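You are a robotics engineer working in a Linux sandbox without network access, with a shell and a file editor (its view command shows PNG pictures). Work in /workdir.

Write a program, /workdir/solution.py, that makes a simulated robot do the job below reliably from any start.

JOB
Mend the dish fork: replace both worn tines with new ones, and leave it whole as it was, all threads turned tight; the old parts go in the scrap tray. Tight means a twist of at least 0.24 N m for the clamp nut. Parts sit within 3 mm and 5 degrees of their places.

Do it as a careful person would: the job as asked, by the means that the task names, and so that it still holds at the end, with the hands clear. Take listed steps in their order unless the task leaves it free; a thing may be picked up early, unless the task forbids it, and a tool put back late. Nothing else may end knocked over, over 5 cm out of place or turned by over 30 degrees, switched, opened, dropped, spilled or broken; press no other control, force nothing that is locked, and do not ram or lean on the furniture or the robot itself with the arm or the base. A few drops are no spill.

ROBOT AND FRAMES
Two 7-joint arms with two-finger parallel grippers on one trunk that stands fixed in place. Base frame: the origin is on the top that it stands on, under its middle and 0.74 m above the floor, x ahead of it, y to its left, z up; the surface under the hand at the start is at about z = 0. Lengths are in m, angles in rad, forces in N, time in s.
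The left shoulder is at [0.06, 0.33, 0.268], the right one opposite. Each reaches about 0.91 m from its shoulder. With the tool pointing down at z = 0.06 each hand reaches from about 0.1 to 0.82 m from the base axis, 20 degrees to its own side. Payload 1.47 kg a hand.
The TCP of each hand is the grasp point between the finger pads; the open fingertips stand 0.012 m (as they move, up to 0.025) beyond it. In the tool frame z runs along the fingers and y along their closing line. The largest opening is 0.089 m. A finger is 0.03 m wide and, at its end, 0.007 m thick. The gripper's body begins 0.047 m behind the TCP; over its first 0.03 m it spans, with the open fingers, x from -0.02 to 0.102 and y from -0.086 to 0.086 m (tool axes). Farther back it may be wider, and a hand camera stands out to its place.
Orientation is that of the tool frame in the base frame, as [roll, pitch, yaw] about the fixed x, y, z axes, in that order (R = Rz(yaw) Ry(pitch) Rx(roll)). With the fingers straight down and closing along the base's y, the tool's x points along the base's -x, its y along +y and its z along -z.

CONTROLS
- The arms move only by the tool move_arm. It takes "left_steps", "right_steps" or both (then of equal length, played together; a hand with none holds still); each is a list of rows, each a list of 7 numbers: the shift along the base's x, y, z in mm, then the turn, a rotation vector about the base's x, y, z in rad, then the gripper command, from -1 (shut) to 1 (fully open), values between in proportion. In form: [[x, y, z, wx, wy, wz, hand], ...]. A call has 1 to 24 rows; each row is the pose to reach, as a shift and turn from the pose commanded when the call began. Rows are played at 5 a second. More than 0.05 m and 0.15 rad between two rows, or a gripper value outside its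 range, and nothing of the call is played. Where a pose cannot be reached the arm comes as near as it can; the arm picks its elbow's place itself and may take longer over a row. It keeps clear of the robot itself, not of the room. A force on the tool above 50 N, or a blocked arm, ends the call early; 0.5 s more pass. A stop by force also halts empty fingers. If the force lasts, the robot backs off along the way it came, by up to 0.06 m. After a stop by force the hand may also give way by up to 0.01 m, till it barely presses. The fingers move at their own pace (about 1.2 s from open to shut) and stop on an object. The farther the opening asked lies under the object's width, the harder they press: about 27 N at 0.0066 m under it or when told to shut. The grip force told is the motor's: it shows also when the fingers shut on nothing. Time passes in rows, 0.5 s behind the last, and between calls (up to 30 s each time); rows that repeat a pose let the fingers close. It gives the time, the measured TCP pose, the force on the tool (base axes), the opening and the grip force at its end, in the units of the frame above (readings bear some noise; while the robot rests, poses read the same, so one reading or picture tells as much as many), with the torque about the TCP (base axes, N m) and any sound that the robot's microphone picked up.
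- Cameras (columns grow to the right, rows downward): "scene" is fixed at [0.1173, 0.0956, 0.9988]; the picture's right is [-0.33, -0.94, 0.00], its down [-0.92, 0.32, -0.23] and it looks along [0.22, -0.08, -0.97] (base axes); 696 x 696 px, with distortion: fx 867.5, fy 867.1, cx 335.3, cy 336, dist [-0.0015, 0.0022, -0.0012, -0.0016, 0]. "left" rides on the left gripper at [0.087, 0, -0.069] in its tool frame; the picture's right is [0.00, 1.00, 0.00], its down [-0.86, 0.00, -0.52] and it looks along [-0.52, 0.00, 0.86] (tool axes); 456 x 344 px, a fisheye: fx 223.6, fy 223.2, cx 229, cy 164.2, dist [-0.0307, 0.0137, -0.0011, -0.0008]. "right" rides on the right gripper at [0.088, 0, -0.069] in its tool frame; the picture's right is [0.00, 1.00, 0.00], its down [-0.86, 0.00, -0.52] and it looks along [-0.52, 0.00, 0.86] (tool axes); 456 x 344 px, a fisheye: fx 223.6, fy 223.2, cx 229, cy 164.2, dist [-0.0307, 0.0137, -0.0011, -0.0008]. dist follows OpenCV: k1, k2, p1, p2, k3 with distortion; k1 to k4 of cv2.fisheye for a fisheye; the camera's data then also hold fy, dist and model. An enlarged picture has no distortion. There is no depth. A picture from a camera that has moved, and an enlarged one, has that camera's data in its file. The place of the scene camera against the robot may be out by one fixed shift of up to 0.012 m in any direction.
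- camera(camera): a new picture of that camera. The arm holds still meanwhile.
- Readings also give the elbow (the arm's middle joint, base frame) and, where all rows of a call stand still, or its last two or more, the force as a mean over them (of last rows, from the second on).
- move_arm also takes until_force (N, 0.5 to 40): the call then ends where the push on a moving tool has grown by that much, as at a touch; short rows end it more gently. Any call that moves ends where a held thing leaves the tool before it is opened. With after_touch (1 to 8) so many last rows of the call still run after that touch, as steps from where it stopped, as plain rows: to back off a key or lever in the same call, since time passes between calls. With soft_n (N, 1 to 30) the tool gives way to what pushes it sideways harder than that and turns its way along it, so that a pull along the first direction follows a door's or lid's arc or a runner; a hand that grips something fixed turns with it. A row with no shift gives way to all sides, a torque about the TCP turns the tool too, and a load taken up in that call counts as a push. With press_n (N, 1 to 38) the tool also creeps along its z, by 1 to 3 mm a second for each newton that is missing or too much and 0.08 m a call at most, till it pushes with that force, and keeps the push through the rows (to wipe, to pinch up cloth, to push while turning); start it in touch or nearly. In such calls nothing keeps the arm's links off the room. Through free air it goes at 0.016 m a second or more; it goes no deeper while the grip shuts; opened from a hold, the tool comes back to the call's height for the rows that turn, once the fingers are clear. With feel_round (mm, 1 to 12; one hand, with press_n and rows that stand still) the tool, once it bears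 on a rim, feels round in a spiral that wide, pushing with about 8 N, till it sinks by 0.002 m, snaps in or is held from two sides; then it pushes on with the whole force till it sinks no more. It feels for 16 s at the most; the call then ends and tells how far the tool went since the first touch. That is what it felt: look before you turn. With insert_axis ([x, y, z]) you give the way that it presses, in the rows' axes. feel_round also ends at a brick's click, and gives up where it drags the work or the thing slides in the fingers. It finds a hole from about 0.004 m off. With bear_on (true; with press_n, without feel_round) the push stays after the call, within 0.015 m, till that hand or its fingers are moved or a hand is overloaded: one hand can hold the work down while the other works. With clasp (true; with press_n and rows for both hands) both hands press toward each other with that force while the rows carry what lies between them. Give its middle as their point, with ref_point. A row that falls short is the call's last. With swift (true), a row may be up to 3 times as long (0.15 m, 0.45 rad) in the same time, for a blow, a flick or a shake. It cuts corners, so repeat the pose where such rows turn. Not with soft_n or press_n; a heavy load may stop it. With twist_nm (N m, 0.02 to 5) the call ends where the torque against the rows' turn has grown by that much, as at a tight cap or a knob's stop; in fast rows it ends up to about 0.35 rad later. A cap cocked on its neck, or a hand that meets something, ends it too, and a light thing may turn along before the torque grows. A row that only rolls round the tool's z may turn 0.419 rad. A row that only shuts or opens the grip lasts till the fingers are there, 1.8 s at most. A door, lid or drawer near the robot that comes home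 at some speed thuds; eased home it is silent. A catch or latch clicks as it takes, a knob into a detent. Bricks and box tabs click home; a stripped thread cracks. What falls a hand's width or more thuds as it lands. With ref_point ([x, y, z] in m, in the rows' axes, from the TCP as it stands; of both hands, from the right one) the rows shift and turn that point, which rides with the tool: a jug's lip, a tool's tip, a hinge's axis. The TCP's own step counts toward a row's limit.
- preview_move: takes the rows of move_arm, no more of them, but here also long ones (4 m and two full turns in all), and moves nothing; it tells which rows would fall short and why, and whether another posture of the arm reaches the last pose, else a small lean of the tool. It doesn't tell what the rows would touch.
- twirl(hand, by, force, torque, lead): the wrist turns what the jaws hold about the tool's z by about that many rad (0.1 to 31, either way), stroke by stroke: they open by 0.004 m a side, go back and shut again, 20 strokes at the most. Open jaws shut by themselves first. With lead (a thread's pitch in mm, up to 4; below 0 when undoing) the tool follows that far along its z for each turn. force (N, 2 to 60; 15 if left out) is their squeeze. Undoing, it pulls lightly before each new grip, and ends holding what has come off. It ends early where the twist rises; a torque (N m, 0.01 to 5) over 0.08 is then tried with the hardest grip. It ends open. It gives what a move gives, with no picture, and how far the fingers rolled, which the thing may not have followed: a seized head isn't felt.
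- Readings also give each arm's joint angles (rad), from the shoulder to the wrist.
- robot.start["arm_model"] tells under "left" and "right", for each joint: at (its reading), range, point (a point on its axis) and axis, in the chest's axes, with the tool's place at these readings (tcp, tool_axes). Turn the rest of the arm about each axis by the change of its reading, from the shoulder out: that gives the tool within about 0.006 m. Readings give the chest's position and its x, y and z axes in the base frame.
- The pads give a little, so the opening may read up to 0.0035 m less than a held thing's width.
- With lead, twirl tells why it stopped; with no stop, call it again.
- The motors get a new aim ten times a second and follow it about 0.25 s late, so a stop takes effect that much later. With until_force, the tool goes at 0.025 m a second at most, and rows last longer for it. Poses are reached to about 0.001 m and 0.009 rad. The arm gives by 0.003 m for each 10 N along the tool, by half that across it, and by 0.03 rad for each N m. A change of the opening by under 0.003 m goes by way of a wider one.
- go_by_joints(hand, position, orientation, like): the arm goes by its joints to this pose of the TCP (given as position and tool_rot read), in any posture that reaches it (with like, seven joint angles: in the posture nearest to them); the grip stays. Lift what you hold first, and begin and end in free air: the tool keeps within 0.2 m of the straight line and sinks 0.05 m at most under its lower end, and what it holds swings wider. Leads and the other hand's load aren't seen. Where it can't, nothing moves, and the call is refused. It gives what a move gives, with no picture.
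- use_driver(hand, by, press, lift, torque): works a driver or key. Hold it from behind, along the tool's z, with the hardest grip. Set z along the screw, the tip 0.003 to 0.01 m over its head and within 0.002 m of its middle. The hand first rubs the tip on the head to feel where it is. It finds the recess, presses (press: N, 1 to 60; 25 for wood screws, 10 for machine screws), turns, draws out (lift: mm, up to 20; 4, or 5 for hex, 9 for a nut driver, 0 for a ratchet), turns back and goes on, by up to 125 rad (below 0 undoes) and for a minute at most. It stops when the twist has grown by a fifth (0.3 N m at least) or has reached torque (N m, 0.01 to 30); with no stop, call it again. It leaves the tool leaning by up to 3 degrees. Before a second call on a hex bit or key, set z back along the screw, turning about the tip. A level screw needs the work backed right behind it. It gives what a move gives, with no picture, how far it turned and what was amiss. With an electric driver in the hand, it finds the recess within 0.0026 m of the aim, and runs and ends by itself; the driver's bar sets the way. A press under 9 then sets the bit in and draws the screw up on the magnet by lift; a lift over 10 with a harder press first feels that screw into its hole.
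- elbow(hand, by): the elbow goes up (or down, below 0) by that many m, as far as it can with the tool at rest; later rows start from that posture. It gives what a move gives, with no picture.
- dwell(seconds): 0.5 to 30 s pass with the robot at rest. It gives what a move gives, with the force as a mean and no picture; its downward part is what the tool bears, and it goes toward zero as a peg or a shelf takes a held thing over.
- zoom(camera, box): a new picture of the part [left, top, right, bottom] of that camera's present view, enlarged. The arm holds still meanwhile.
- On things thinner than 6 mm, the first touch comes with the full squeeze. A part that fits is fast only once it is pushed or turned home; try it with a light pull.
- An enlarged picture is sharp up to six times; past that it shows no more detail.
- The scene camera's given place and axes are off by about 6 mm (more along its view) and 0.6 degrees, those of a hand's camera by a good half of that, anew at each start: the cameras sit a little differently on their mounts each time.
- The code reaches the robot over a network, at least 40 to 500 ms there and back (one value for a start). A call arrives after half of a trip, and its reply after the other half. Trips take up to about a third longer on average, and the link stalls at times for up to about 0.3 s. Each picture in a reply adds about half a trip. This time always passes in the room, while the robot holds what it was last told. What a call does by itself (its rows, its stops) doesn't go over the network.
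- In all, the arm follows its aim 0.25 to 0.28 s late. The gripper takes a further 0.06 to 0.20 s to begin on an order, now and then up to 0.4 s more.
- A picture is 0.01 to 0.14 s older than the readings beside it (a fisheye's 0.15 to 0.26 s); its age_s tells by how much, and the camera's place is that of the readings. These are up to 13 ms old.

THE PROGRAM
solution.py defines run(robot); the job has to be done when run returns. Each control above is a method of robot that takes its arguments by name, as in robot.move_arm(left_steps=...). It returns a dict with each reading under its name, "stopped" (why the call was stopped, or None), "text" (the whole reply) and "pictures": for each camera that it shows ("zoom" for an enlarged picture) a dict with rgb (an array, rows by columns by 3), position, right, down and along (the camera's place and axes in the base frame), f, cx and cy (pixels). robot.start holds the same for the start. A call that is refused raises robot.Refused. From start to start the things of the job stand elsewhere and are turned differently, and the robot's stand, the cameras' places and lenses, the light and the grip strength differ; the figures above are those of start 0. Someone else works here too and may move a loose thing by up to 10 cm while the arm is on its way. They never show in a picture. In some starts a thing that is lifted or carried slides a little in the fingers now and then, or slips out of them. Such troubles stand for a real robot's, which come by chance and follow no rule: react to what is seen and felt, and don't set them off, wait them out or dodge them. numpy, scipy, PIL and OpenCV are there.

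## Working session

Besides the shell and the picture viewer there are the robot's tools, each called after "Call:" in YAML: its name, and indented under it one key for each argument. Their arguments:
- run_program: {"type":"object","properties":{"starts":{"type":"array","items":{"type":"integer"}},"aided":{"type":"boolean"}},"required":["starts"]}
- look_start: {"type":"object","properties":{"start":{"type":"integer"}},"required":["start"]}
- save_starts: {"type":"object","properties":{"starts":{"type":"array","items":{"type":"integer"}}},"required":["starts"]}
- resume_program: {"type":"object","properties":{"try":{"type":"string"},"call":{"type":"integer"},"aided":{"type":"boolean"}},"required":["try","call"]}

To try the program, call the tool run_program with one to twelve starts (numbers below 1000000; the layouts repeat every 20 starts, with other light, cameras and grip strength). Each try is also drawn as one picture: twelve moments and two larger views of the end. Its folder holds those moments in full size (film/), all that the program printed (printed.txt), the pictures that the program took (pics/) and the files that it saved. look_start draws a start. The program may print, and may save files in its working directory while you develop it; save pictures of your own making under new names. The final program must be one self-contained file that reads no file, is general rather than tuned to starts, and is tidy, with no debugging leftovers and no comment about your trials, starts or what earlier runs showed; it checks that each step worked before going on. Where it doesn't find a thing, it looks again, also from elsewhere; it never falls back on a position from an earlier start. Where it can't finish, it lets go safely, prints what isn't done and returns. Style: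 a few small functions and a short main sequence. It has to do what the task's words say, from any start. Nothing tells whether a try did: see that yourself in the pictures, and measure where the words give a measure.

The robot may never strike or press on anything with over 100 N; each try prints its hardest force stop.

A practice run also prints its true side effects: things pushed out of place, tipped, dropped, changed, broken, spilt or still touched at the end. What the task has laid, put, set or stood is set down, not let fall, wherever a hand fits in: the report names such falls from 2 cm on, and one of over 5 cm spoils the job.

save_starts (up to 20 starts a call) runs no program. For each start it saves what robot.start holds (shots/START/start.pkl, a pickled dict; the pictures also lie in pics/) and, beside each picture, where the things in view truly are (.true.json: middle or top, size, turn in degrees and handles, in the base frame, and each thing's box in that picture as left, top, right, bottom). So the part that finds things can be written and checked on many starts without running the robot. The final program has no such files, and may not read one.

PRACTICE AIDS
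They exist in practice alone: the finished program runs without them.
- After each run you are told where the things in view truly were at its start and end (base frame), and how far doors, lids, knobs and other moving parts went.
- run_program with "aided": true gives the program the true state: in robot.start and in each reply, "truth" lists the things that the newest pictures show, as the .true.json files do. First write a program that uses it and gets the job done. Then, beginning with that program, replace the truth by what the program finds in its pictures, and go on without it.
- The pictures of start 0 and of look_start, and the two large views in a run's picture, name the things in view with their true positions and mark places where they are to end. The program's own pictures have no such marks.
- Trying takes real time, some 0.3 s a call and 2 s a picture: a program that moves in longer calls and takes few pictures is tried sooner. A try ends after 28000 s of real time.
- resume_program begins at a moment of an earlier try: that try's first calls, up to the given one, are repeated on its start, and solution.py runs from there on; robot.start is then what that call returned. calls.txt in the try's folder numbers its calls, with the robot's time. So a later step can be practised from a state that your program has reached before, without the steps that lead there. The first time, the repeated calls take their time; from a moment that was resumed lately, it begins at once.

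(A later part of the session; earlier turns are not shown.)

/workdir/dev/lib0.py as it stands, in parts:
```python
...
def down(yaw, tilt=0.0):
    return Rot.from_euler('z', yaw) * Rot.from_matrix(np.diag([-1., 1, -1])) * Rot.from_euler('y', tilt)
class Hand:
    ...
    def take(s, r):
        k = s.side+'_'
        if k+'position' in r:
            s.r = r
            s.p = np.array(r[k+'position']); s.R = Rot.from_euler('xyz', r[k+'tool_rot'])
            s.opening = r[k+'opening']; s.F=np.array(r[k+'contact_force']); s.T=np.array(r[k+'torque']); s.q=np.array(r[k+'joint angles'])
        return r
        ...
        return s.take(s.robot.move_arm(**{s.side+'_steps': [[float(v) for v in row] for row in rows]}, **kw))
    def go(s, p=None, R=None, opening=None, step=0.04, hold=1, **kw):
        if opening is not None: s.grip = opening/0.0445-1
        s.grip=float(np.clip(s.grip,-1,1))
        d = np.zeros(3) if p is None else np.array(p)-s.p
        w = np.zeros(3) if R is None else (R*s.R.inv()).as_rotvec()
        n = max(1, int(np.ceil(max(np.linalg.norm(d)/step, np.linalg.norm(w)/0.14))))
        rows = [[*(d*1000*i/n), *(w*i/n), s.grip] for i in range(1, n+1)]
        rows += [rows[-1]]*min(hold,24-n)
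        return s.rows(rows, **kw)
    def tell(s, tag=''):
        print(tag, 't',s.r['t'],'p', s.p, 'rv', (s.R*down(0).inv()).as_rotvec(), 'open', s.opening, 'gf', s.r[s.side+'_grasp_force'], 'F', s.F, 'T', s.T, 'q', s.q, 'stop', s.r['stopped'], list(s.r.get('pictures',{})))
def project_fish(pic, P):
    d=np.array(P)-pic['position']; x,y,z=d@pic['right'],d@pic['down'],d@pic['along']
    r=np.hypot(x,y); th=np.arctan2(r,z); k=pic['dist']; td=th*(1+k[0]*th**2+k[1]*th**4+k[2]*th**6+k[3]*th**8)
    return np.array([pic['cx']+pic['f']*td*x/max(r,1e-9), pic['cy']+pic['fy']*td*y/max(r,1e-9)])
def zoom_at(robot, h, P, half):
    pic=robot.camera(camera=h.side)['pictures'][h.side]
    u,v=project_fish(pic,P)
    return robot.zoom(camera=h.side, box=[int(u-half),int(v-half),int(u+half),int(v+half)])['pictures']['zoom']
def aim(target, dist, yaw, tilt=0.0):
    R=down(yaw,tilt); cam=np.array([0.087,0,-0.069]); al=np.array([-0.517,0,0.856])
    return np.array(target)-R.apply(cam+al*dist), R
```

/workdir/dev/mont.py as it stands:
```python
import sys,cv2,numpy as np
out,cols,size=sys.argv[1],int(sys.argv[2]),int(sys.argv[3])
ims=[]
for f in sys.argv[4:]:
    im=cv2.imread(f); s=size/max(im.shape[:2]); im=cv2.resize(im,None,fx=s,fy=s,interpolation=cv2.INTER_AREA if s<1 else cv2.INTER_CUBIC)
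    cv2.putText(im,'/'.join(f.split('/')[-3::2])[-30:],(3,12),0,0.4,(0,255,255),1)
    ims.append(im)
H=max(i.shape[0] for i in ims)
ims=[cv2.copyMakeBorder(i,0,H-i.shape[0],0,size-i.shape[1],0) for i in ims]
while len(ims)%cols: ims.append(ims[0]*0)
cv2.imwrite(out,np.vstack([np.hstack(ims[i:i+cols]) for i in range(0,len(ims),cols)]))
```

Call:
run_program:
  starts: [0]
  aided: true

```text
start 0: the program ran to its end; ended at 43 s after 28 calls; force stops 0; side effects: none; picture: runs/004_start0/film.png
truly, at the start (base frame, m): new tine middle [0.381, 0.048, 0.009], turned -82.0 degrees; new tine middle [0.437, 0.018, 0.009], turned 87.0 degrees; fork hood middle [0.296, -0.1, 0.065], turned -90.0 degrees; worn tine middle [0.27, -0.011, 0.053], turned -90.0 degrees; worn tine middle [0.322, -0.011, 0.053], turned -90.0 degrees; scrap tray top [0.356, 0.259, 0.004], turned -86.0 degrees; scrap tray middle [0.356, 0.259, 0.015], turned -86.0 degrees; leaflet middle [0.625, -0.03, 0.133], turned -90.0 degrees
truly, at the end (base frame, m): new tine middle [0.381, 0.048, 0.009], turned -82.0 degrees; new tine middle [0.437, 0.018, 0.009], turned 87.0 degrees; clamp plate middle [0.296, -0.1, 0.062], turned -90.0 degrees; clamp nut middle [0.296, -0.1, 0.076], turned -90.0 degrees; fork hood middle [0.299, -0.27, 0.028], turned -90.0 degrees; worn tine middle [0.27, -0.011, 0.054], turned -90.0 degrees; worn tine middle [0.32, -0.011, 0.054], turned -89.0 degrees; scrap tray top [0.356, 0.259, 0.004], turned -86.0 degrees; number tag middle [0.271, -0.56, 0.024], turned 0.0 degrees; leaflet middle [0.625, -0.03, 0.133], turned -90.0 degrees; tag holder middle [0.271, -0.56, 0.01], turned -90.0 degrees; thumb nut middle [0.356, -0.51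, 0.009], turned 90.0 degrees; tag reader middle [0.356, -0.575, 0.008], turned -86.0 degrees; stop pin middle [0.361, -0.45, 0.011], turned 90.0 degrees; thumb nut middle [0.416, -0.51, 0.009], turned 90.0 degrees; scrap tray middle [0.356, 0.259, 0.015], turned -86.0 degrees
.9] T [0.01 0.06 0.01] q [ 1.576  0.888 -0.553  1.382  0.503  1.007 -2.218] stop stopped in row 1 (left hand): the force on the tool changed by as much as was asked; the commanded pose now lies on the row's line, as far along as the tool got []
 t 25.6 p [ 0.3005 -0.27    0.0478] rv [-0.0056 -0.004   0.0016] open 0.0753 gf 0.1 F [ 0.  -0.1  0.2] T [ 0.01  0.01 -0.04] q [ 1.576  0.888 -0.553  1.381  0.503  1.007 -2.22 ] stop None []
 t 27.1 p [ 0.2997 -0.2695  0.1603] rv [ 0.0076 -0.002  -0.0006] open 0.0753 gf 0.0 F [-0.2 -0.2 -0.6] T [ 0.03 -0.01 -0.02] q [ 1.583  0.761 -0.609  1.262  0.424  1.25  -2.169] stop None []
want [ 0.2796 -0.1     0.1672] t 29.1 p [ 0.2793 -0.0998  0.1669] rv [-0.0016  0.007  -0.0026] open 0.0888 gf 0.0 F [ 0.2  0.5 -0.3] T [-0.01 -0.03  0.03] q [ 1.874  0.159 -0.806  2.089  0.148  0.949 -2.155] stop None []
want [ 0.3345 -0.1     0.1611] t 31.6 p [ 0.3342 -0.1015  0.1609] rv [-0.0006  0.536  -0.0031] open 0.0888 gf 0.0 F [-0.6  0.7  0. ] T [0.02 0.01 0.02] q [ 1.328  0.574 -0.651  1.576  0.661  1.578 -2.621] stop None []
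want [ 0.296  -0.0958  0.1684] t 35.6 p [ 0.2974 -0.0953  0.1674] rv [-0.1555  0.1604  1.5694] open 0.0888 gf 0.0 F [0.7 0.  0.2] T [0.01 0.   0.02] q [ 1.993  0.04  -0.97   2.25   0.213  0.71  -0.689] stop None []
want [ 0.3011 -0.0844  0.1672] t 42.3 p [ 0.301  -0.084   0.1673] rv [-0.0043  0.002  -1.8856] open 0.0888 gf 0.0 F [0.6 0.3 0.1] T [-0.01 -0.01 -0.04] q [ 2.251  0.321 -1.288  2.091  0.374  0.993  2.025] stop None []
    {'name': 'new tine', 'centre': [0.381, 0.048, 0.009], 'size': [0.222, 0.02, 0.017], 'yaw': -82.0, 'tilt': 0, 'foot_top_z': [0.0, 0.017]}
    {'name': 'new tine', 'centre': [0.437, 0.018, 0.009], 'size': [0.222, 0.02, 0.017], 'yaw': 87.0, 'tilt': 0, 'foot_top_z': [0.0, 0.017]}
    {'name': 'clamp plate', 'centre': [0.296, -0.1, 0.062], 'size': [0.042, 0.076, 0.01], 'yaw': -90.0, 'tilt': 0, 'foot_top_z': [0.057, 0.067]}
    {'name': 'clamp nut', 'centre': [0.296, -0.1, 0.076], 'size': [0.032, 0.032, 0.017], 'yaw': -90.0, 'tilt': 0, 'foot_top_z': [0.067, 0.084]}
    {'name': 'fork hood', 'centre': [0.299, -0.27, 0.028], 'size': [0.055, 0.091, 0.056], 'yaw': -90.0, 'tilt': 0, 'foot_top_z': [0.0, 0.056]}
    {'name': 'worn tine', 'centre': [0.27, -0.011, 0.054], 'size': [0.222, 0.02, 0.017], 'yaw': -90.0, 'tilt': 0, 'foot_top_z': [0.045, 0.062]}
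    {'name': 'worn tine', 'centre': [0.32, -0.011, 0.054], 'size': [0.222, 0.02, 0.017], 'yaw': -89.0, 'tilt': 0, 'foot_top_z': [0.045, 0.062]}
```

```bash
cd /workdir; cut -c1-200 runs/004_start0/printed.txt | head -12; python3 dev/mont.py tmp/a.png 2 600 runs/004_start0/pics/*zoom.png; ls runs/004_start0/pics/*png
```

```text
 t 3.1 p [ 0.2497 -0.5491  0.3487] rv [0.0026 0.     0.0006] open 0.0887 gf 0.1 F [-0.3  0.5  0.4] T [-0.01  0.   -0.02] q [ 0.96  -1.424 -0.653  2.131 -0.834  2.197 -2.869] stop None []
 t 6.2 p [ 0.2954 -0.1001  0.1502] rv [ 0.0006 -0.002   0.0016] open 0.0748 gf 0.0 F [0.  0.8 0.1] T [ 0.01 -0.02  0.  ] q [ 1.794  0.213 -0.757  2.082  0.183  0.911 -2.204] stop None []
 t 9.8 p [ 0.297  -0.0995  0.0817] rv [ 0.0006 -0.002   0.0016] open 0.0748 gf 0.0 F [ 0.4 -0.3  0.2] T [-0.01 -0.01  0.  ] q [ 1.749  0.361 -0.705  2.135  0.34   0.754 -2.316] stop None []
grip t 12.0 p [ 0.2971 -0.0998  0.0852] rv [-0.0056 -0.002   0.0016] open 0.055 gf 26.4 F [0.3 0.1 5.2] T [0.09 0.07 0.06] q [ 1.749  0.351 -0.705  2.138  0.335  0.754 -2.313] stop None []
lift t 13.6 p [ 0.2971 -0.0998  0.0852] rv [-0.0056 -0.002   0.0016] open 0.055 gf 26.6 F [1.1 1.7 5. ] T [-0.21 -0.22 -0.13] q [ 1.747  0.353 -0.705  2.138  0.333  0.754 -2.313] stop None []
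lift t 14.7 p [ 0.2968 -0.1001  0.0864] rv [ 0.0056 -0.002  -0.0036] open 0.055 gf 26.5 F [ 3.8 -2.  -2. ] T [-0.05 -0.12  0.1 ] q [ 1.749  0.353 -0.705  2.128  0.321  0.77  -2.306] stop None []
lift t 16.1 p [ 0.2944 -0.0997  0.0995] rv [ 0.0086  0.004  -0.0056] open 0.055 gf 26.3 F [ 3.3  0.1 -0.5] T [ 0.02 -0.09 -0.04] q [ 1.792  0.333 -0.75   2.119  0.309  0.81  -2.295] stop None []
lift t 18.4 p [ 0.2959 -0.1004  0.1613] rv [-0.0006  0.007   0.0036] open 0.055 gf 26.4 F [ 0.9  0.2 -1.3] T [ 0.02 -0.03 -0.03] q [ 1.813  0.202 -0.78   2.059  0.183  0.948 -2.203] stop None []
 t 20.7 p [ 0.2986 -0.27    0.1582] rv [-0.0016 -0.      0.0036] open 0.055 gf 26.5 F [ 0.5 -1.5  0.8] T [ 0.02  0.   -0.01] q [ 1.599  0.761 -0.625  1.279  0.442  1.236 -2.175] stop None []
 t 22.2 p [ 0.2998 -0.2705  0.0611] rv [-0.0056 -0.003  -0.0056] open 0.055 gf 26.7 F [ 0.  -0.4 -1. ] T [-0.06 -0.02  0.03] q [ 1.588  0.871 -0.572  1.377  0.503  1.033 -2.224] stop None []
set t 24.0 p [ 0.3006 -0.27    0.0479] rv [-0.0056 -0.004   0.0016] open 0.055 gf 26.7 F [0.1 0.2 0.9] T [0.01 0.06 0.01] q [ 1.576  0.888 -0.553  1.382  0.503  1.007 -2.218] stop stopped in row 1 (le
 t 25.6 p [ 0.3005 -0.27    0.0478] rv [-0.0056 -0.004   0.0016] open 0.0753 gf 0.1 F [ 0.  -0.1  0.2] T [ 0.01  0.01 -0.04] q [ 1.576  0.888 -0.553  1.381  0.503  1.007 -2.22 ] stop None []
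runs/004_start0/pics/000_left.png
runs/004_start0/pics/000_right.png
runs/004_start0/pics/000_scene.png
runs/004_start0/pics/007_left.png
runs/004_start0/pics/013_left.png
runs/004_start0/pics/021_left.png
runs/004_start0/pics/023_zoom.png
runs/004_start0/pics/025_left.png
runs/004_start0/pics/026_zoom.png
runs/004_start0/pics/029_left.png
runs/004_start0/pics/030_zoom.png
runs/004_start0/pics/034_left.png
runs/004_start0/pics/035_zoom.png
```

View /workdir/tmp/a.png

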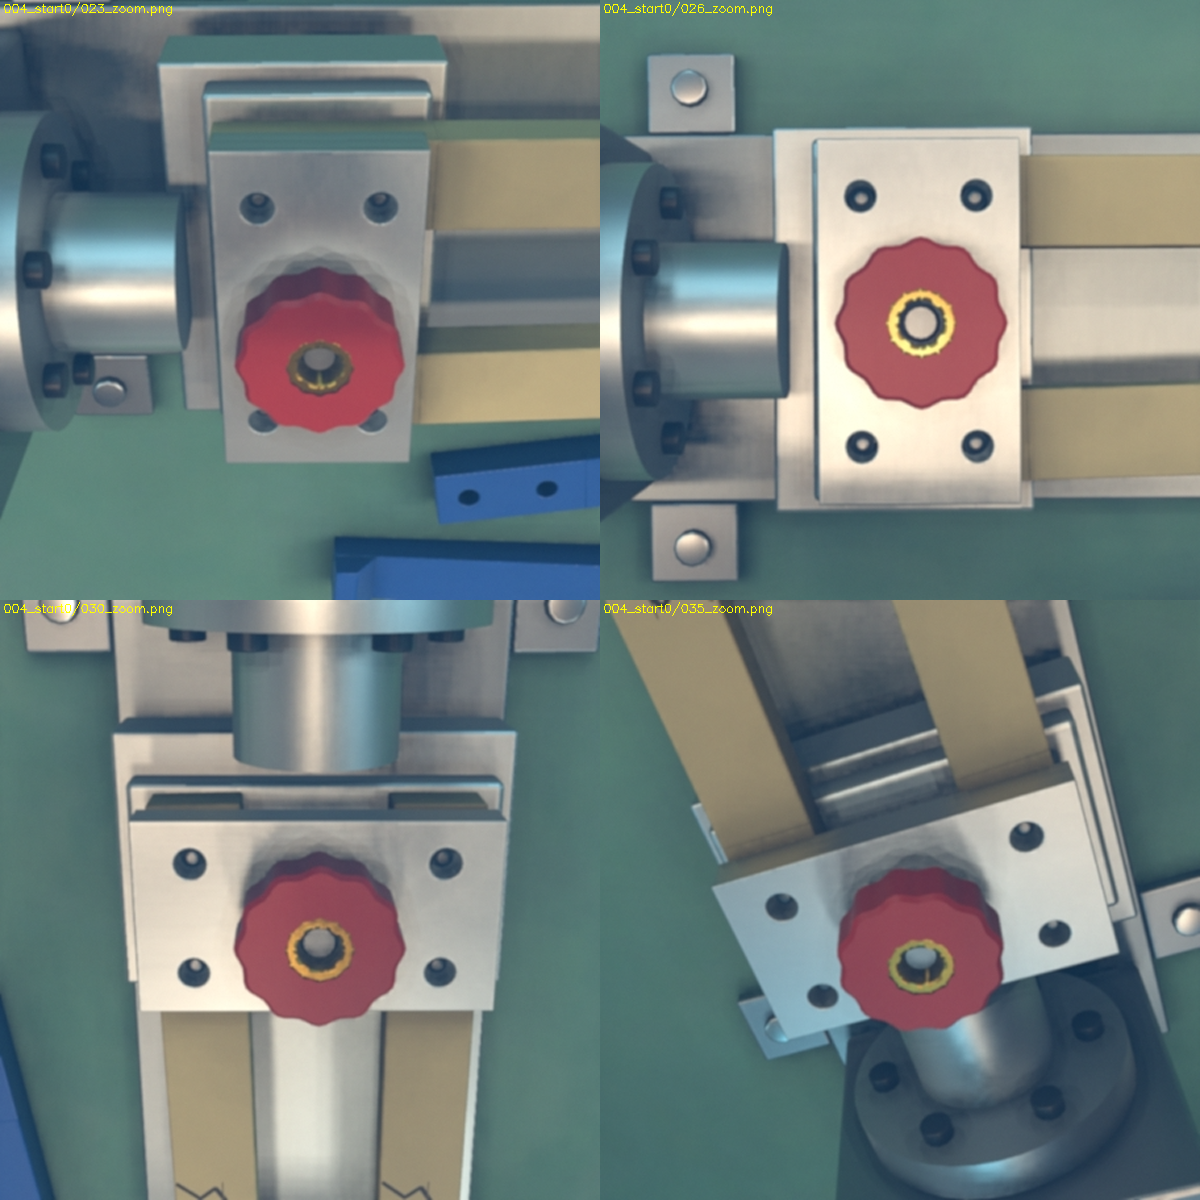

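```bash
cd /workdir; cat >> dev/lib0.py <<'EOF'
def truth(r):
    for t in r.get('truth',[]):
        if any(n in t['name'] for n in ('fork','clamp','tine')): print('   ',t['name'],t['centre'],t['yaw'],t['tilt'],t['foot_top_z'])
def extra(r):
    return [l for l in r['text'].split('\n') if not l.startswith(('left_','right_','chest','t:'))]
EOF
cat > dev/e3.py <<'EOF'
def run(robot):
    L=Hand(robot,'left')
    L.go([0.296,-0.1,0.17],down(2.8),0.05)
    L.go([0.296,-0.1,0.13],down(np.pi/2),0.05); L.tell()
    L.go([0.296,-0.1,0.095],down(np.pi/2)); L.tell()
    L.go([0.296,-0.1,0.095],down(np.pi/2)); L.tell()
    robot.camera(camera='left')
    for i in range(6):
        r=L.take(robot.twirl(hand='left',by=-6.28,lead=-1.0,torque=1.0)); L.tell('twirl'); print(extra(r), r.keys() if i==0 else ''); truth(robot.camera(camera='left'))
        if L.opening<0.033: break
EOF
cat dev/lib0.py dev/e3.py > solution.py; tail -3 runs/004_start0/calls.txt
```

```text
26 42.3 s move_arm
27 42.6 s camera
28 42.9 s zoom
```

Call:
resume_program:
  try: "004_start0"
  call: 26
  aided: true

```text
start 0: the program ran to its end; ended at 247 s after 17 calls; force stops 0; side effects: none; picture: runs/005_start0/film.png
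truly, at the start (base frame, m): new tine middle [0.381, 0.048, 0.009], turned -82.0 degrees; new tine middle [0.437, 0.018, 0.009], turned 87.0 degrees; fork hood middle [0.296, -0.1, 0.065], turned -90.0 degrees; worn tine middle [0.27, -0.011, 0.053], turned -90.0 degrees; worn tine middle [0.322, -0.011, 0.053], turned -90.0 degrees; scrap tray top [0.356, 0.259, 0.004], turned -86.0 degrees; scrap tray middle [0.356, 0.259, 0.015], turned -86.0 degrees; leaflet middle [0.625, -0.03, 0.133], turned -90.0 degrees
truly, at the end (base frame, m): new tine middle [0.381, 0.048, 0.009], turned -82.0 degrees; new tine middle [0.437, 0.018, 0.009], turned 87.0 degrees; clamp plate middle [0.296, -0.1, 0.062], turned -90.0 degrees; clamp nut middle [0.296, -0.1, 0.083], turned -106.0 degrees; fork hood middle [0.299, -0.27, 0.028], turned -90.0 degrees; worn tine middle [0.27, -0.011, 0.053], turned -90.0 degrees; worn tine middle [0.32, -0.011, 0.053], turned -89.0 degrees; number tag middle [0.271, -0.56, 0.024], turned 0.0 degrees; leaflet middle [0.625, -0.03, 0.133], turned -90.0 degrees; tag holder middle [0.271, -0.56, 0.01], turned -90.0 degrees; thumb nut middle [0.356, -0.51, 0.009], turned 90.0 degrees; tag reader middle [0.356, -0.575, 0.008], turned -86.0 degrees; stop pin middle [0.361, -0.45, 0.011], turned 90.0 degrees; scrap tray middle [0.356, 0.259, 0.015], turned -86.0 degrees; thumb nut middle [0.416, -0.51, 0.009], turned 90.0 degrees; stop pin middle [0.416, -0.45, 0.011], turned 90.0 degrees
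5776] open 0.0475 gf 0.0 F [-0.3  0.8  0. ] T [-0.01 -0.01 -0.04] q [ 1.574  0.29  -0.529  2.121  0.222  0.791  2.47 ] stop None []
['fingers rolled: -6.283', 'strokes: 3'] 
    new tine [0.381, 0.048, 0.009] -82.0 0 [0.0, 0.017]
    new tine [0.437, 0.018, 0.009] 87.0 0 [0.0, 0.017]
    clamp plate [0.296, -0.1, 0.062] -90.0 0 [0.057, 0.067]
    clamp nut [0.296, -0.1, 0.079] -106.0 0 [0.071, 0.088]
    fork hood [0.299, -0.27, 0.028] -90.0 0 [0.0, 0.056]
    worn tine [0.27, -0.011, 0.053] -90.0 0 [0.045, 0.062]
    worn tine [0.32, -0.011, 0.053] -89.0 0 [0.045, 0.062]
twirl t 178.1 p [ 0.2961 -0.1005  0.0984] rv [-0.0122 -0.0019 -1.5706] open 0.0468 gf 0.2 F [0.6 0.8 0.3] T [-0.01  0.03 -0.01] q [ 1.543  0.276 -0.492  2.135  0.201  0.77   2.492] stop None []
['fingers rolled: -6.283', 'strokes: 3'] 
    new tine [0.381, 0.048, 0.009] -82.0 0 [0.0, 0.017]
    new tine [0.437, 0.018, 0.009] 87.0 0 [0.0, 0.017]
    clamp plate [0.296, -0.1, 0.062] -90.0 0 [0.057, 0.067]
    clamp nut [0.296, -0.1, 0.08] -106.0 0 [0.072, 0.089]
    fork hood [0.299, -0.27, 0.028] -90.0 0 [0.0, 0.056]
    worn tine [0.27, -0.011, 0.053] -90.0 0 [0.045, 0.062]
    worn tine [0.32, -0.011, 0.053] -89.0 0 [0.045, 0.062]
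twirl t 211.9 p [ 0.2958 -0.0997  0.099 ] rv [ 0.0027 -0.0217 -1.5794] open 0.0468 gf 0.0 F [-0.4 -0.1  1.1] T [-0.01 -0.02  0.03] q [ 1.59   0.269 -0.532  2.15   0.187  0.747  2.499] stop None []
['fingers rolled: -6.283', 'strokes: 3'] 
    new tine [0.381, 0.048, 0.009] -82.0 0 [0.0, 0.017]
    new tine [0.437, 0.018, 0.009] 87.0 0 [0.0, 0.017]
    clamp plate [0.296, -0.1, 0.062] -90.0 0 [0.057, 0.067]
    clamp nut [0.296, -0.1, 0.082] -106.0 0 [0.073, 0.09]
    fork hood [0.299, -0.27, 0.028] -90.0 0 [0.0, 0.056]
    worn tine [0.27, -0.011, 0.053] -90.0 0 [0.045, 0.062]
    worn tine [0.32, -0.011, 0.053] -89.0 0 [0.045, 0.062]
twirl t 246.1 p [ 0.2958 -0.1     0.1001] rv [ 0.0121 -0.0171 -1.5865] open 0.0461 gf 0.0 F [0.1 0.3 0.4] T [0.02 0.   0.02] q [ 1.609  0.274 -0.552  2.145  0.185  0.757  2.498] stop None []
['fingers rolled: -6.283', 'strokes: 3'] 
    new tine [0.381, 0.048, 0.009] -82.0 0 [0.0, 0.017]
    new tine [0.437, 0.018, 0.009] 87.0 0 [0.0, 0.017]
    clamp plate [0.296, -0.1, 0.062] -90.0 0 [0.057, 0.067]
    clamp nut [0.296, -0.1, 0.083] -106.0 0 [0.074, 0.091]
    fork hood [0.299, -0.27, 0.028] -90.0 0 [0.0, 0.056]
    worn tine [0.27, -0.011, 0.053] -90.0 0 [0.045, 0.062]
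    worn tine [0.32, -0.011, 0.053] -89.0 0 [0.045, 0.062]
```

```bash
cd /workdir; grep -E "^(twirl| t|\[)|nut" runs/005_start0/printed.txt | cut -c1-330 | head -12; tail -4 runs/005_start0/calls.txt; cat > dev/e4.py <<'EOF'
def run(robot):
    L=Hand(robot,'left')
    for i in range(4):
        r=L.take(robot.twirl(hand='left',by=-31,lead=-1.25)); L.tell('twirl'); print(extra(r)); truth(robot.camera(camera='left'))
        if L.opening<0.035: break
    L.grip=-1
    zoom_at(robot,L,L.p,80)
    L.go(L.p+[0,0,0.03]); L.tell()
    zoom_at(robot,L,L.p,80)
EOF
cat dev/lib0.py dev/e4.py > solution.py
```

```text
 t 47.7 p [ 0.2961 -0.0996  0.1299] rv [ 0.0036 -0.0011  1.5726] open 0.0499 gf 0.0 F [-0.7  0.  -0.1] T [-0.03  0.01 -0.03] q [ 1.763  0.253 -0.726  2.1    0.22   0.867 -0.66 ] stop None []
 t 48.8 p [ 0.2962 -0.0999  0.095 ] rv [0.0012 0.0013 1.5736] open 0.0499 gf 0.1 F [-0.2 -0.3 -0.2] T [-0.03  0.02  0.01] q [ 1.723  0.321 -0.679  2.131  0.288  0.78  -0.705] stop None []
 t 50.0 p [ 0.296  -0.1     0.0951] rv [0.0005 0.0005 1.5656] open 0.0499 gf 0.0 F [-0.5  0.1 -0.2] T [0.01 0.01 0.05] q [ 1.723  0.319 -0.677  2.131  0.286  0.778 -0.712] stop None []
twirl t 76.1 p [ 0.296  -0.0993  0.096 ] rv [ 0.0028 -0.006  -1.5806] open 0.0479 gf 0.0 F [-1.1  0.6  0.3] T [-0.02  0.    0.  ] q [ 1.925  0.386 -0.894  2.128  0.414  0.806  2.335] stop None []
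['fingers rolled: -6.283', 'strokes: 3'] dict_keys(['stopped', 'text', 't', 'left_position', 'left_tool_rot', 'left_contact_force', 'left_mean force', 'left_torque', 'left_opening', 'left_grasp_force', 'left_joint angles', 'left_elbow', 'right_position', 'right_tool_rot', 'right_contact_force', 'right_mean force', 'right_torque'
    clamp nut [0.296, -0.1, 0.077] -107.0 0 [0.068, 0.085]
twirl t 110.0 p [ 0.2961 -0.0999  0.0971] rv [ 0.0051  0.0059 -1.5796] open 0.0475 gf 0.1 F [ 0.2 -0.9  0.4] T [ 0.01 -0.02  0.04] q [ 1.578  0.29  -0.525  2.126  0.197  0.78   2.491] stop None []
['fingers rolled: -6.283', 'strokes: 3'] 
    clamp nut [0.296, -0.1, 0.078] -106.0 0 [0.069, 0.086]
twirl t 144.2 p [ 0.2962 -0.1001  0.0979] rv [-0.0091  0.0123 -1.5776] open 0.0475 gf 0.0 F [-0.3  0.8  0. ] T [-0.01 -0.01 -0.04] q [ 1.574  0.29  -0.529  2.121  0.222  0.791  2.47 ] stop None []
['fingers rolled: -6.283', 'strokes: 3'] 
    clamp nut [0.296, -0.1, 0.079] -106.0 0 [0.071, 0.088]
40 211.9 s twirl
41 212.1 s camera
42 246.1 s twirl
43 246.3 s camera
```

Call:
resume_program:
  try: "005_start0"
  call: 43
  aided: true

```text
start 0: the program ran to its end; ended at 267 s after 7 calls; force stops 0; side effects: df nut is still touched; picture: runs/006_start0/film.png
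truly, at the start (base frame, m): new tine middle [0.381, 0.048, 0.009], turned -82.0 degrees; new tine middle [0.437, 0.018, 0.009], turned 87.0 degrees; fork hood middle [0.296, -0.1, 0.065], turned -90.0 degrees; worn tine middle [0.27, -0.011, 0.053], turned -90.0 degrees; worn tine middle [0.322, -0.011, 0.053], turned -90.0 degrees; scrap tray top [0.356, 0.259, 0.004], turned -86.0 degrees; scrap tray middle [0.356, 0.259, 0.015], turned -86.0 degrees; leaflet middle [0.625, -0.03, 0.133], turned -90.0 degrees
truly, at the end (base frame, m): new tine middle [0.381, 0.048, 0.009], turned -82.0 degrees; new tine middle [0.437, 0.018, 0.009], turned 87.0 degrees; clamp plate middle [0.296, -0.1, 0.062], turned -90.0 degrees; clamp nut middle [0.296, -0.099, 0.119], turned 114.0 degrees; fork hood middle [0.299, -0.27, 0.028], turned -90.0 degrees; worn tine middle [0.27, -0.011, 0.053], turned -90.0 degrees; worn tine middle [0.32, -0.011, 0.053], turned -89.0 degrees; scrap tray top [0.356, 0.259, 0.004], turned -86.0 degrees; number tag middle [0.271, -0.56, 0.024], turned 0.0 degrees; leaflet middle [0.625, -0.03, 0.133], turned -90.0 degrees; tag holder middle [0.271, -0.56, 0.01], turned -90.0 degrees; thumb nut middle [0.356, -0.51, 0.009], turned 90.0 degrees; tag reader middle [0.356, -0.575, 0.008], turned -86.0 degrees; stop pin middle [0.361, -0.45, 0.011], turned 90.0 degrees; thumb nut middle [0.416, -0.51, 0.009], turned 90.0 degrees; scrap tray middle [0.356, 0.259, 0.015], turned -86.0 degrees
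twirl t 264.3 p [ 0.2965 -0.0995  0.1061] rv [ 0.0013 -0.0109 -0.8726] open 0.0307 gf 27.0 F [-0.1 -0.2 -0.3] T [ 0.02 -0.02  0.02] q [ 1.939  0.36  -0.909  2.124  0.38   0.819  3.067] stop it has come off its thread and is still held []
['fingers rolled: -3.84', 'strokes: 2', 'stopped: it has come off its thread and is still held']
    new tine [0.381, 0.048, 0.009] -82.0 0 [0.0, 0.017]
    new tine [0.437, 0.018, 0.009] 87.0 0 [0.0, 0.017]
    clamp plate [0.296, -0.1, 0.062] -90.0 0 [0.057, 0.067]
    clamp nut [0.296, -0.099, 0.088] 114.0 2 [0.079, 0.097]
    fork hood [0.299, -0.27, 0.028] -90.0 0 [0.0, 0.056]
    worn tine [0.27, -0.011, 0.053] -90.0 0 [0.045, 0.062]
    worn tine [0.32, -0.011, 0.053] -89.0 0 [0.045, 0.062]
 t 266.4 p [ 0.2961 -0.0992  0.137 ] rv [ 0.0013 -0.0109 -0.8726] open 0.0307 gf 26.5 F [ 0.   0.4 -1.1] T [ 0.04 -0.02 -0.01] q [ 2.093  0.347 -1.084  2.096  0.384  0.906  3.061] stop None []
```

```bash
cd /workdir; tail -2 runs/006_start0/calls.txt; cat > dev/e5.py <<'EOF'
def run(robot):
    L=Hand(robot,'left'); L.grip=-1
    hood=np.array([0.296,-0.1,0.06])
    L.go([0.296,-0.1,0.14],down(np.pi*0.7)); L.go([0.296,-0.1,0.14],down(0))
    L.go([0.40,-0.19,0.14],down(0)); L.go([0.40,-0.19,0.04],down(0)); 
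    L.go([0.40,-0.19,0.02],down(0),until_force=2); L.tell('nut down')
    L.go(opening=0.06); L.go([0.40,-0.19,0.15],down(0))
    p,R=aim(hood,0.17,0,0); L.go(p,R); zoom_at(robot,L,hood,75)
    L.go([0.296,-0.1,0.13],down(0),0.054)
    L.go([0.296,-0.1,0.088],down(0),until_force=3); L.tell()
    L.go(opening=0.0); L.tell('grip plate')
    zoom_at(robot,L,L.p+[0,0,-0.02],80)
    for z in (0.093,0.1,0.11,0.13):
        L.go([0.296,-0.1,z],down(0),step=0.005); L.tell('lift')
    zoom_at(robot,L,L.p+[0,0,-0.035],90)
    truth(L.r)
    L.go([0.19,-0.18,0.14],down(0)); L.go([0.19,-0.18,0.04],down(0)); 
    L.go([0.19,-0.18,0.02],down(0),until_force=2); L.tell('plate down')
    L.go(opening=0.06); L.go([0.19,-0.18,0.15],down(0))
    p,R=aim(hood,0.17,0,0); L.go(p,R); zoom_at(robot,L,hood,75)
    p,R=aim(hood,0.17,0,0.54); L.go(p,R); zoom_at(robot,L,hood,75)
    truth(L.r)
EOF
cat dev/lib0.py dev/e5.py > solution.py
```

```text
49 266.7 s camera
50 267.0 s zoom
```

Call:
resume_program:
  try: "006_start0"
  call: 50
  aided: true

```text
start 0: the program ran to its end; ended at 296 s after 32 calls; force stops 0; side effects: none; picture: runs/007_start0/film.png
truly, at the start (base frame, m): new tine middle [0.381, 0.048, 0.009], turned -82.0 degrees; new tine middle [0.437, 0.018, 0.009], turned 87.0 degrees; fork hood middle [0.296, -0.1, 0.065], turned -90.0 degrees; worn tine middle [0.27, -0.011, 0.053], turned -90.0 degrees; worn tine middle [0.322, -0.011, 0.053], turned -90.0 degrees; scrap tray top [0.356, 0.259, 0.004], turned -86.0 degrees; scrap tray middle [0.356, 0.259, 0.015], turned -86.0 degrees; leaflet middle [0.625, -0.03, 0.133], turned -90.0 degrees
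truly, at the end (base frame, m): new tine middle [0.381, 0.048, 0.009], turned -82.0 degrees; new tine middle [0.437, 0.018, 0.009], turned 87.0 degrees; clamp plate middle [0.296, -0.1, 0.062], turned -90.0 degrees; clamp nut middle [0.272, -0.054, 0.014], turned 33.0 degrees; fork hood middle [0.299, -0.27, 0.028], turned -90.0 degrees; worn tine middle [0.269, -0.011, 0.053], turned -90.0 degrees; worn tine middle [0.32, -0.011, 0.053], turned -89.0 degrees; scrap tray top [0.356, 0.259, 0.004], turned -86.0 degrees; number tag middle [0.271, -0.56, 0.024], turned 0.0 degrees; leaflet middle [0.625, -0.03, 0.133], turned -90.0 degrees; tag holder middle [0.271, -0.56, 0.01], turned -90.0 degrees; thumb nut middle [0.356, -0.51, 0.009], turned 90.0 degrees; tag reader middle [0.356, -0.575, 0.008], turned -86.0 degrees; stop pin middle [0.361, -0.45, 0.011], turned 90.0 degrees; thumb nut middle [0.416, -0.51, 0.009], turned 90.0 degrees; scrap tray middle [0.356, 0.259, 0.015], turned -86.0 degrees
nut down t 272.5 p [ 0.2956 -0.0993  0.1369] rv [ 0.0028 -0.0131 -0.4486] open 0.0307 gf 26.8 F [-0.2  0.2  0. ] T [0.05 0.   0.03] q [ 2.332  1.023 -1.583  2.023  1.061  1.339  3.058] stop None []
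 t 279.3 p [ 0.2956 -0.0993  0.1369] rv [ 0.0028 -0.0131 -0.4486] open 0.054 gf 0.0 F [-0.5  0.2  0.1] T [ 0.01 -0.01  0.  ] q [ 2.332  1.023 -1.583  2.023  1.061  1.339  3.058] stop None []
grip plate t 281.2 p [ 0.2956 -0.0993  0.1369] rv [ 0.0008 -0.0126 -0.4486] open 0.0001 gf 19.2 F [0.5 0.2 0.2] T [ 0.   -0.02  0.01] q [ 2.332  1.023 -1.583  2.023  1.061  1.339  3.058] stop None []
lift t 283.1 p [ 0.2956 -0.0993  0.1369] rv [ 0.0008 -0.0126 -0.4486] open 0.0001 gf 19.2 F [ 0.7  0.4 -0.5] T [ 0.01 -0.04  0.02] q [ 2.332  1.023 -1.583  2.023  1.061  1.339  3.058] stop None []
lift t 284.0 p [ 0.2956 -0.0993  0.1369] rv [ 0.0008 -0.0126 -0.4486] open 0.0001 gf 19.6 F [ 0.7  0.  -1. ] T [ 0.01 -0.01  0.  ] q [ 2.332  1.023 -1.583  2.023  1.061  1.339  3.058] stop None []
lift t 284.9 p [ 0.2956 -0.0993  0.1369] rv [ 0.0008 -0.0126 -0.4486] open 0.0001 gf 19.6 F [ 0.7 -0.2  0.1] T [ 0.05 -0.02  0.03] q [ 2.332  1.023 -1.583  2.023  1.061  1.339  3.058] stop None []
lift t 285.9 p [ 0.2956 -0.0993  0.1369] rv [ 0.0008 -0.0126 -0.4486] open 0.0001 gf 19.7 F [ 0.2 -0.9  0.4] T [-0.02  0.    0.03] q [ 2.332  1.023 -1.583  2.023  1.061  1.339  3.058] stop None []
    new tine [0.381, 0.048, 0.009] -82.0 0 [0.0, 0.017]
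    new tine [0.437, 0.018, 0.009] 87.0 0 [0.0, 0.017]
    clamp plate [0.296, -0.1, 0.062] -90.0 0 [0.057, 0.067]
    clamp nut [0.272, -0.054, 0.014] 33.0 0 [0.005, 0.022]
    fork hood [0.299, -0.27, 0.028] -90.0 0 [0.0, 0.056]
    worn tine [0.269, -0.011, 0.053] -90.0 0 [0.045, 0.062]
    worn tine [0.32, -0.011, 0.053] -89.0 0 [0.045, 0.062]
plate down t 289.3 p [ 0.2956 -0.0993  0.1369] rv [ 0.0008 -0.0126 -0.4486] open 0.0001 gf 19.9 F [-1.   0.2  0.5] T [-0.01 -0.01 -0.03] q [ 2.332  1.023 -1.583  2.023  1.061  1.339  3.058] stop None []
    new tine [0.381, 0.048, 0.009] -82.0 0 [0.0, 0.017]
    new tine [0.437, 0.018, 0.009] 87.0 0 [0.0, 0.017]
    clamp plate [0.296, -0.1, 0.062] -90.0 0 [0.057, 0.067]
    clamp nut [0.272, -0.054, 0.014] 33.0 0 [0.005, 0.022]
    fork hood [0.299, -0.27, 0.028] -90.0 0 [0.0, 0.056]
    worn tine [0.269, -0.011, 0.053] -90.0 0 [0.045, 0.062]
    worn tine [0.32, -0.011, 0.053] -89.0 0 [0.045, 0.062]
```

```bash
cd /workdir; python3 - <<'EOF'
s=open('dev/lib0.py').read()
a=s.index("    def go(s"); b=s.index("    def tell")
s=s[:a]+'''    def go(s, p=None, R=None, opening=None, step=0.04, hold=1, **kw):
        if opening is not None: s.grip = opening/0.0445-1
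        s.grip=float(np.clip(s.grip,-1,1))
        d = np.zeros(3) if p is None else np.array(p)-s.p
        R = s.R if R is None else R
        rel=R*s.R.inv(); qq=rel.as_quat()
        dy=2*np.arctan2(qq[2],qq[3])
        dy=(dy+s.q[6]+np.pi)%(2*np.pi)-np.pi-s.q[6] if abs((dy+np.pi)%(2*np.pi)-np.pi)>0.3 else (dy+np.pi)%(2*np.pi)-np.pi
        sw=(Rot.from_euler('z',-dy)*rel).as_rotvec()
        n = max(1, int(np.ceil(max(np.linalg.norm(d)/step, np.hypot(dy,np.linalg.norm(sw))/0.13))))
        P=[(d*i/n, Rot.from_euler('z',dy*i/n)*Rot.from_rotvec(sw*i/n)) for i in range(n+1)]
        P+=[P[-1]]*hold
        for a in range(0,len(P)-1,22):
            rows=[[*((q-P[a][0])*1000), *(Q*P[a][1].inv()).as_rotvec(), s.grip] for q,Q in P[a+1:a+23]]
            r=s.rows(rows, **kw)
        if p is not None and not kw and np.linalg.norm(s.p-p)>0.01: s.tell('FAIL'); raise RuntimeError(r['text'])
        return r
'''+s[b:]
open('dev/lib0.py','w').write(s)
EOF
cat dev/lib0.py dev/e5.py > solution.py
```

```text
(no output)
```

Call:
resume_program:
  try: "006_start0"
  call: 50
  aided: true

```text
start 0: the program ran to its end; ended at 315 s after 33 calls; force stops 0; side effects: none; picture: runs/008_start0/film.png
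truly, at the start (base frame, m): new tine middle [0.381, 0.048, 0.009], turned -82.0 degrees; new tine middle [0.437, 0.018, 0.009], turned 87.0 degrees; fork hood middle [0.296, -0.1, 0.065], turned -90.0 degrees; worn tine middle [0.27, -0.011, 0.053], turned -90.0 degrees; worn tine middle [0.322, -0.011, 0.053], turned -90.0 degrees; scrap tray top [0.356, 0.259, 0.004], turned -86.0 degrees; scrap tray middle [0.356, 0.259, 0.015], turned -86.0 degrees; leaflet middle [0.625, -0.03, 0.133], turned -90.0 degrees
truly, at the end (base frame, m): new tine middle [0.381, 0.048, 0.009], turned -82.0 degrees; new tine middle [0.437, 0.018, 0.009], turned 87.0 degrees; clamp plate middle [0.191, -0.18, 0.008], turned -90.0 degrees; clamp nut middle [0.4, -0.191, 0.009], turned 164.0 degrees; fork hood middle [0.299, -0.27, 0.028], turned -90.0 degrees; worn tine middle [0.27, -0.011, 0.053], turned -90.0 degrees; worn tine middle [0.32, -0.011, 0.053], turned -89.0 degrees; scrap tray top [0.356, 0.259, 0.004], turned -86.0 degrees; leaflet middle [0.625, -0.03, 0.133], turned -90.0 degrees; number tag middle [0.271, -0.56, 0.024], turned 0.0 degrees; tag holder middle [0.271, -0.56, 0.01], turned -90.0 degrees; thumb nut middle [0.356, -0.51, 0.009], turned 90.0 degrees; tag reader middle [0.356, -0.575, 0.008], turned -86.0 degrees; stop pin middle [0.361, -0.45, 0.011], turned 90.0 degrees; stop pin middle [0.416, -0.45, 0.011], turned 90.0 degrees; thumb nut middle [0.416, -0.51, 0.009], turned 90.0 degrees
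p stopped in row 2 (left hand): the force on the tool changed by as much as was asked; the commanded pose now lies on the row's line, as far along as the tool got []
 t 292.5 p [ 0.2964 -0.1     0.0886] rv [0.0016 0.002  0.0006] open 0.054 gf 0.1 F [-0.2  0.7 -0.2] T [ 0.    0.05 -0.02] q [ 1.422  0.284 -0.365  2.135  0.148  0.749 -2.18 ] stop None []
grip plate t 294.6 p [ 0.2963 -0.0999  0.0886] rv [0.0016 0.002  0.0006] open 0.0417 gf 26.5 F [ 0.4 -0.6  0.2] T [-0.05  0.   -0.01] q [ 1.422  0.284 -0.365  2.136  0.148  0.747 -2.18 ] stop None []
lift t 296.5 p [ 0.2958 -0.0997  0.093 ] rv [0.0036 0.002  0.0006] open 0.0417 gf 26.3 F [-0.1 -0.6 -1. ] T [-0.01  0.    0.02] q [ 1.424  0.274 -0.367  2.135  0.141  0.757 -2.175] stop None []
lift t 297.8 p [ 0.2954 -0.1005  0.1007] rv [0.0016 0.002  0.0006] open 0.0417 gf 26.8 F [ 0.5  0.5 -0.2] T [-0.02  0.02  0.  ] q [ 1.424  0.26  -0.367  2.128  0.131  0.777 -2.166] stop None []
lift t 299.2 p [ 0.2969 -0.0998  0.11  ] rv [-0.0066 -0.004  -0.0016] open 0.0417 gf 26.5 F [ 0.   0.1 -0.3] T [ 0.03  0.   -0.03] q [ 1.424  0.234 -0.368  2.133  0.119  0.784 -2.162] stop None []
lift t 301.1 p [ 0.2957 -0.0993  0.13  ] rv [ 0.0046  0.002  -0.0016] open 0.0417 gf 26.5 F [-0.9  0.5 -0.5] T [-0.02  0.03  0.  ] q [ 1.424  0.204 -0.368  2.103  0.096  0.855 -2.143] stop None []
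    new tine [0.381, 0.048, 0.009] -82.0 0 [0.0, 0.017]
    new tine [0.437, 0.018, 0.009] 87.0 0 [0.0, 0.017]
    clamp plate [0.296, -0.099, 0.104] -90.0 0 [0.099, 0.109]
    clamp nut [0.4, -0.191, 0.009] 164.0 0 [0.0, 0.017]
    fork hood [0.299, -0.27, 0.028] -90.0 0 [0.0, 0.056]
    worn tine [0.27, -0.011, 0.053] -90.0 0 [0.045, 0.062]
    worn tine [0.32, -0.011, 0.053] -89.0 0 [0.045, 0.062]
plate down t 306.4 p [ 0.191  -0.1801  0.0358] rv [ 0.0004 -0.002   0.0036] open 0.0417 gf 27.1 F [-0.6 -0.3 -0.5] T [ 0.   -0.03 -0.03] q [ 1.534  0.482 -0.223  2.011  0.162  0.667 -1.93 ] stop stopped in row 1 (left hand): the force on the tool changed by as much as was asked; the commanded pose now lies on the row's line, as far along as the tool got []
    new tine [0.381, 0.048, 0.009] -82.0 0 [0.0, 0.017]
    new tine [0.437, 0.018, 0.009] 87.0 0 [0.0, 0.017]
    clamp plate [0.191, -0.18, 0.008] -90.0 4 [0.0, 0.015]
    clamp nut [0.4, -0.191, 0.009] 164.0 0 [0.0, 0.017]
    fork hood [0.299, -0.27, 0.028] -90.0 0 [0.0, 0.056]
    worn tine [0.27, -0.011, 0.053] -90.0 0 [0.045, 0.062]
    worn tine [0.32, -0.011, 0.053] -89.0 0 [0.045, 0.062]
```

```bash
cd /workdir; python3 dev/mont.py tmp/a.png 3 456 runs/006_start0/pics/*zoom.png runs/008_start0/pics/*zoom.png;  ls runs/008_start0/pics/*zoom.png runs/006_start0/pics/*zoom.png; tail -1 runs/008_start0/calls.txt
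```

```text
runs/006_start0/pics/065_zoom.png
runs/006_start0/pics/068_zoom.png
runs/008_start0/pics/071_zoom.png
runs/008_start0/pics/083_zoom.png
runs/008_start0/pics/088_zoom.png
runs/008_start0/pics/095_zoom.png
runs/008_start0/pics/103_zoom.png
runs/008_start0/pics/107_zoom.png
83 314.5 s zoom
```

View /workdir/tmp/a.png

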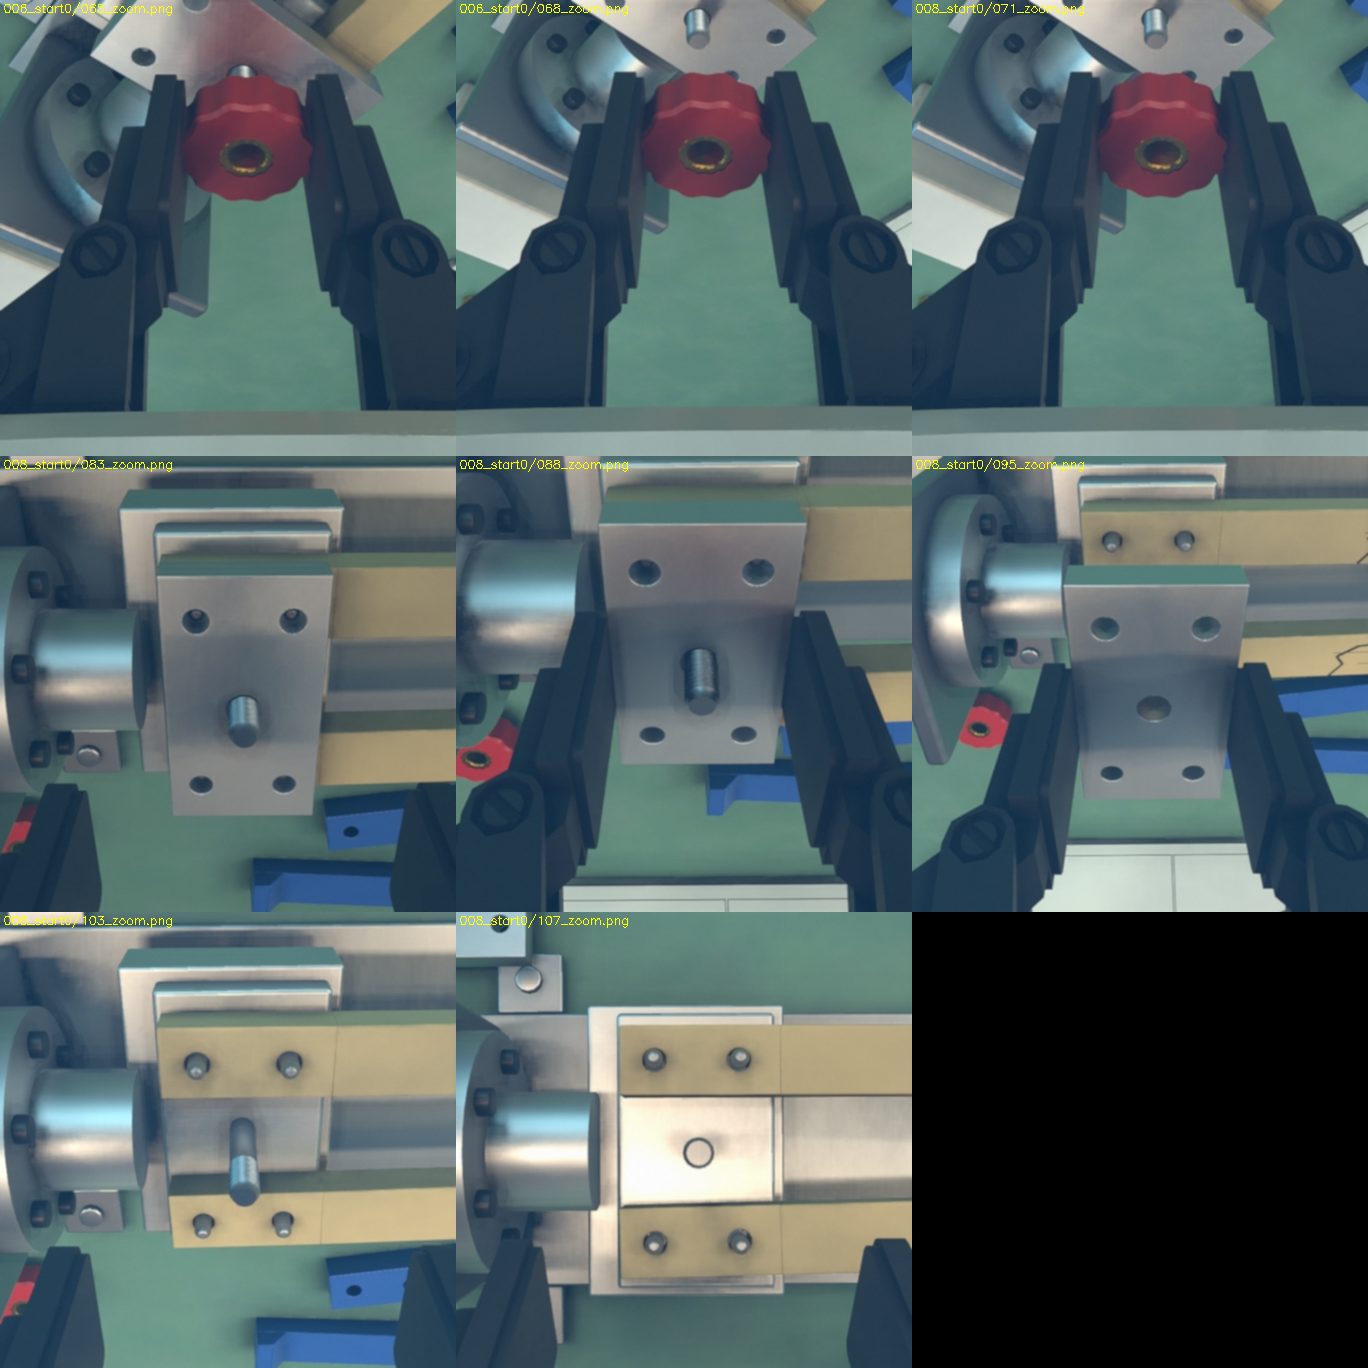

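```bash
cd /workdir; cat > dev/e6.py <<'EOF'
def run(robot):
    L=Hand(robot,'left'); L.grip=0
    L.go([0.296,-0.04,0.16],down(np.pi/2))
    L.go([0.296,-0.04,0.16],down(np.pi/2))
    p0=L.p.copy(); R0=L.R; c=np.zeros(6)
    def st(d,n=1,hold=1):
        nonlocal c
        d=np.array(d,float); c=c+d
        t=time.time()
        L.rows([[*(d*(i+1)/n),0] for i in range(n)]+[[*d,0]]*hold)
        print('cmd',c,'err mm',np.round((L.p-p0)*1000-c[:3],1),'mrad',np.round(((L.R*R0.inv()).as_rotvec()-c[3:])*1000,0), round(time.time()-t,2), L.r['t'])
    for i in range(2): st([0]*6,1,4)
    for i in range(6): st([0.3,0,0,0,0,0])
    for i in range(6): st([-0.3,0,0,0,0,0])
    for i in range(4): st([0,0.5,0,0,0,0])
    for i in range(4): st([0,-0.5,0,0,0,0])
    for i in range(5): st([0,0,-3,0,0,0])
    for i in range(5): st([0,0,3,0,0,0])
    for i in range(4): st([0,0,0,0,0,0.004])
    for i in range(4): st([0,0,0,0,0,-0.004])
    for i in range(3): st([0,0,0,0.004,0,0])
    for i in range(3): st([0,0,0,-0.004,0,0])
    st([0,0,-20,0,0,0],10); st([0]*6,1,8); st([0,0,20,0,0,0],1)
    r=robot.preview_move(left_steps=[[0,0,-100,0,0,0,0],[-200,180,-130,0,0,0,0]]); print(r)
    r=robot.preview_move(left_steps=[[-220,290,-130,0,0,0,0]]); print(r)
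    r=robot.preview_move(left_steps=[[0,0,0,0,0,-3,0]]); print(r)
EOF
cat dev/lib0.py dev/e6.py > solution.py
```

```text
(no output)
```

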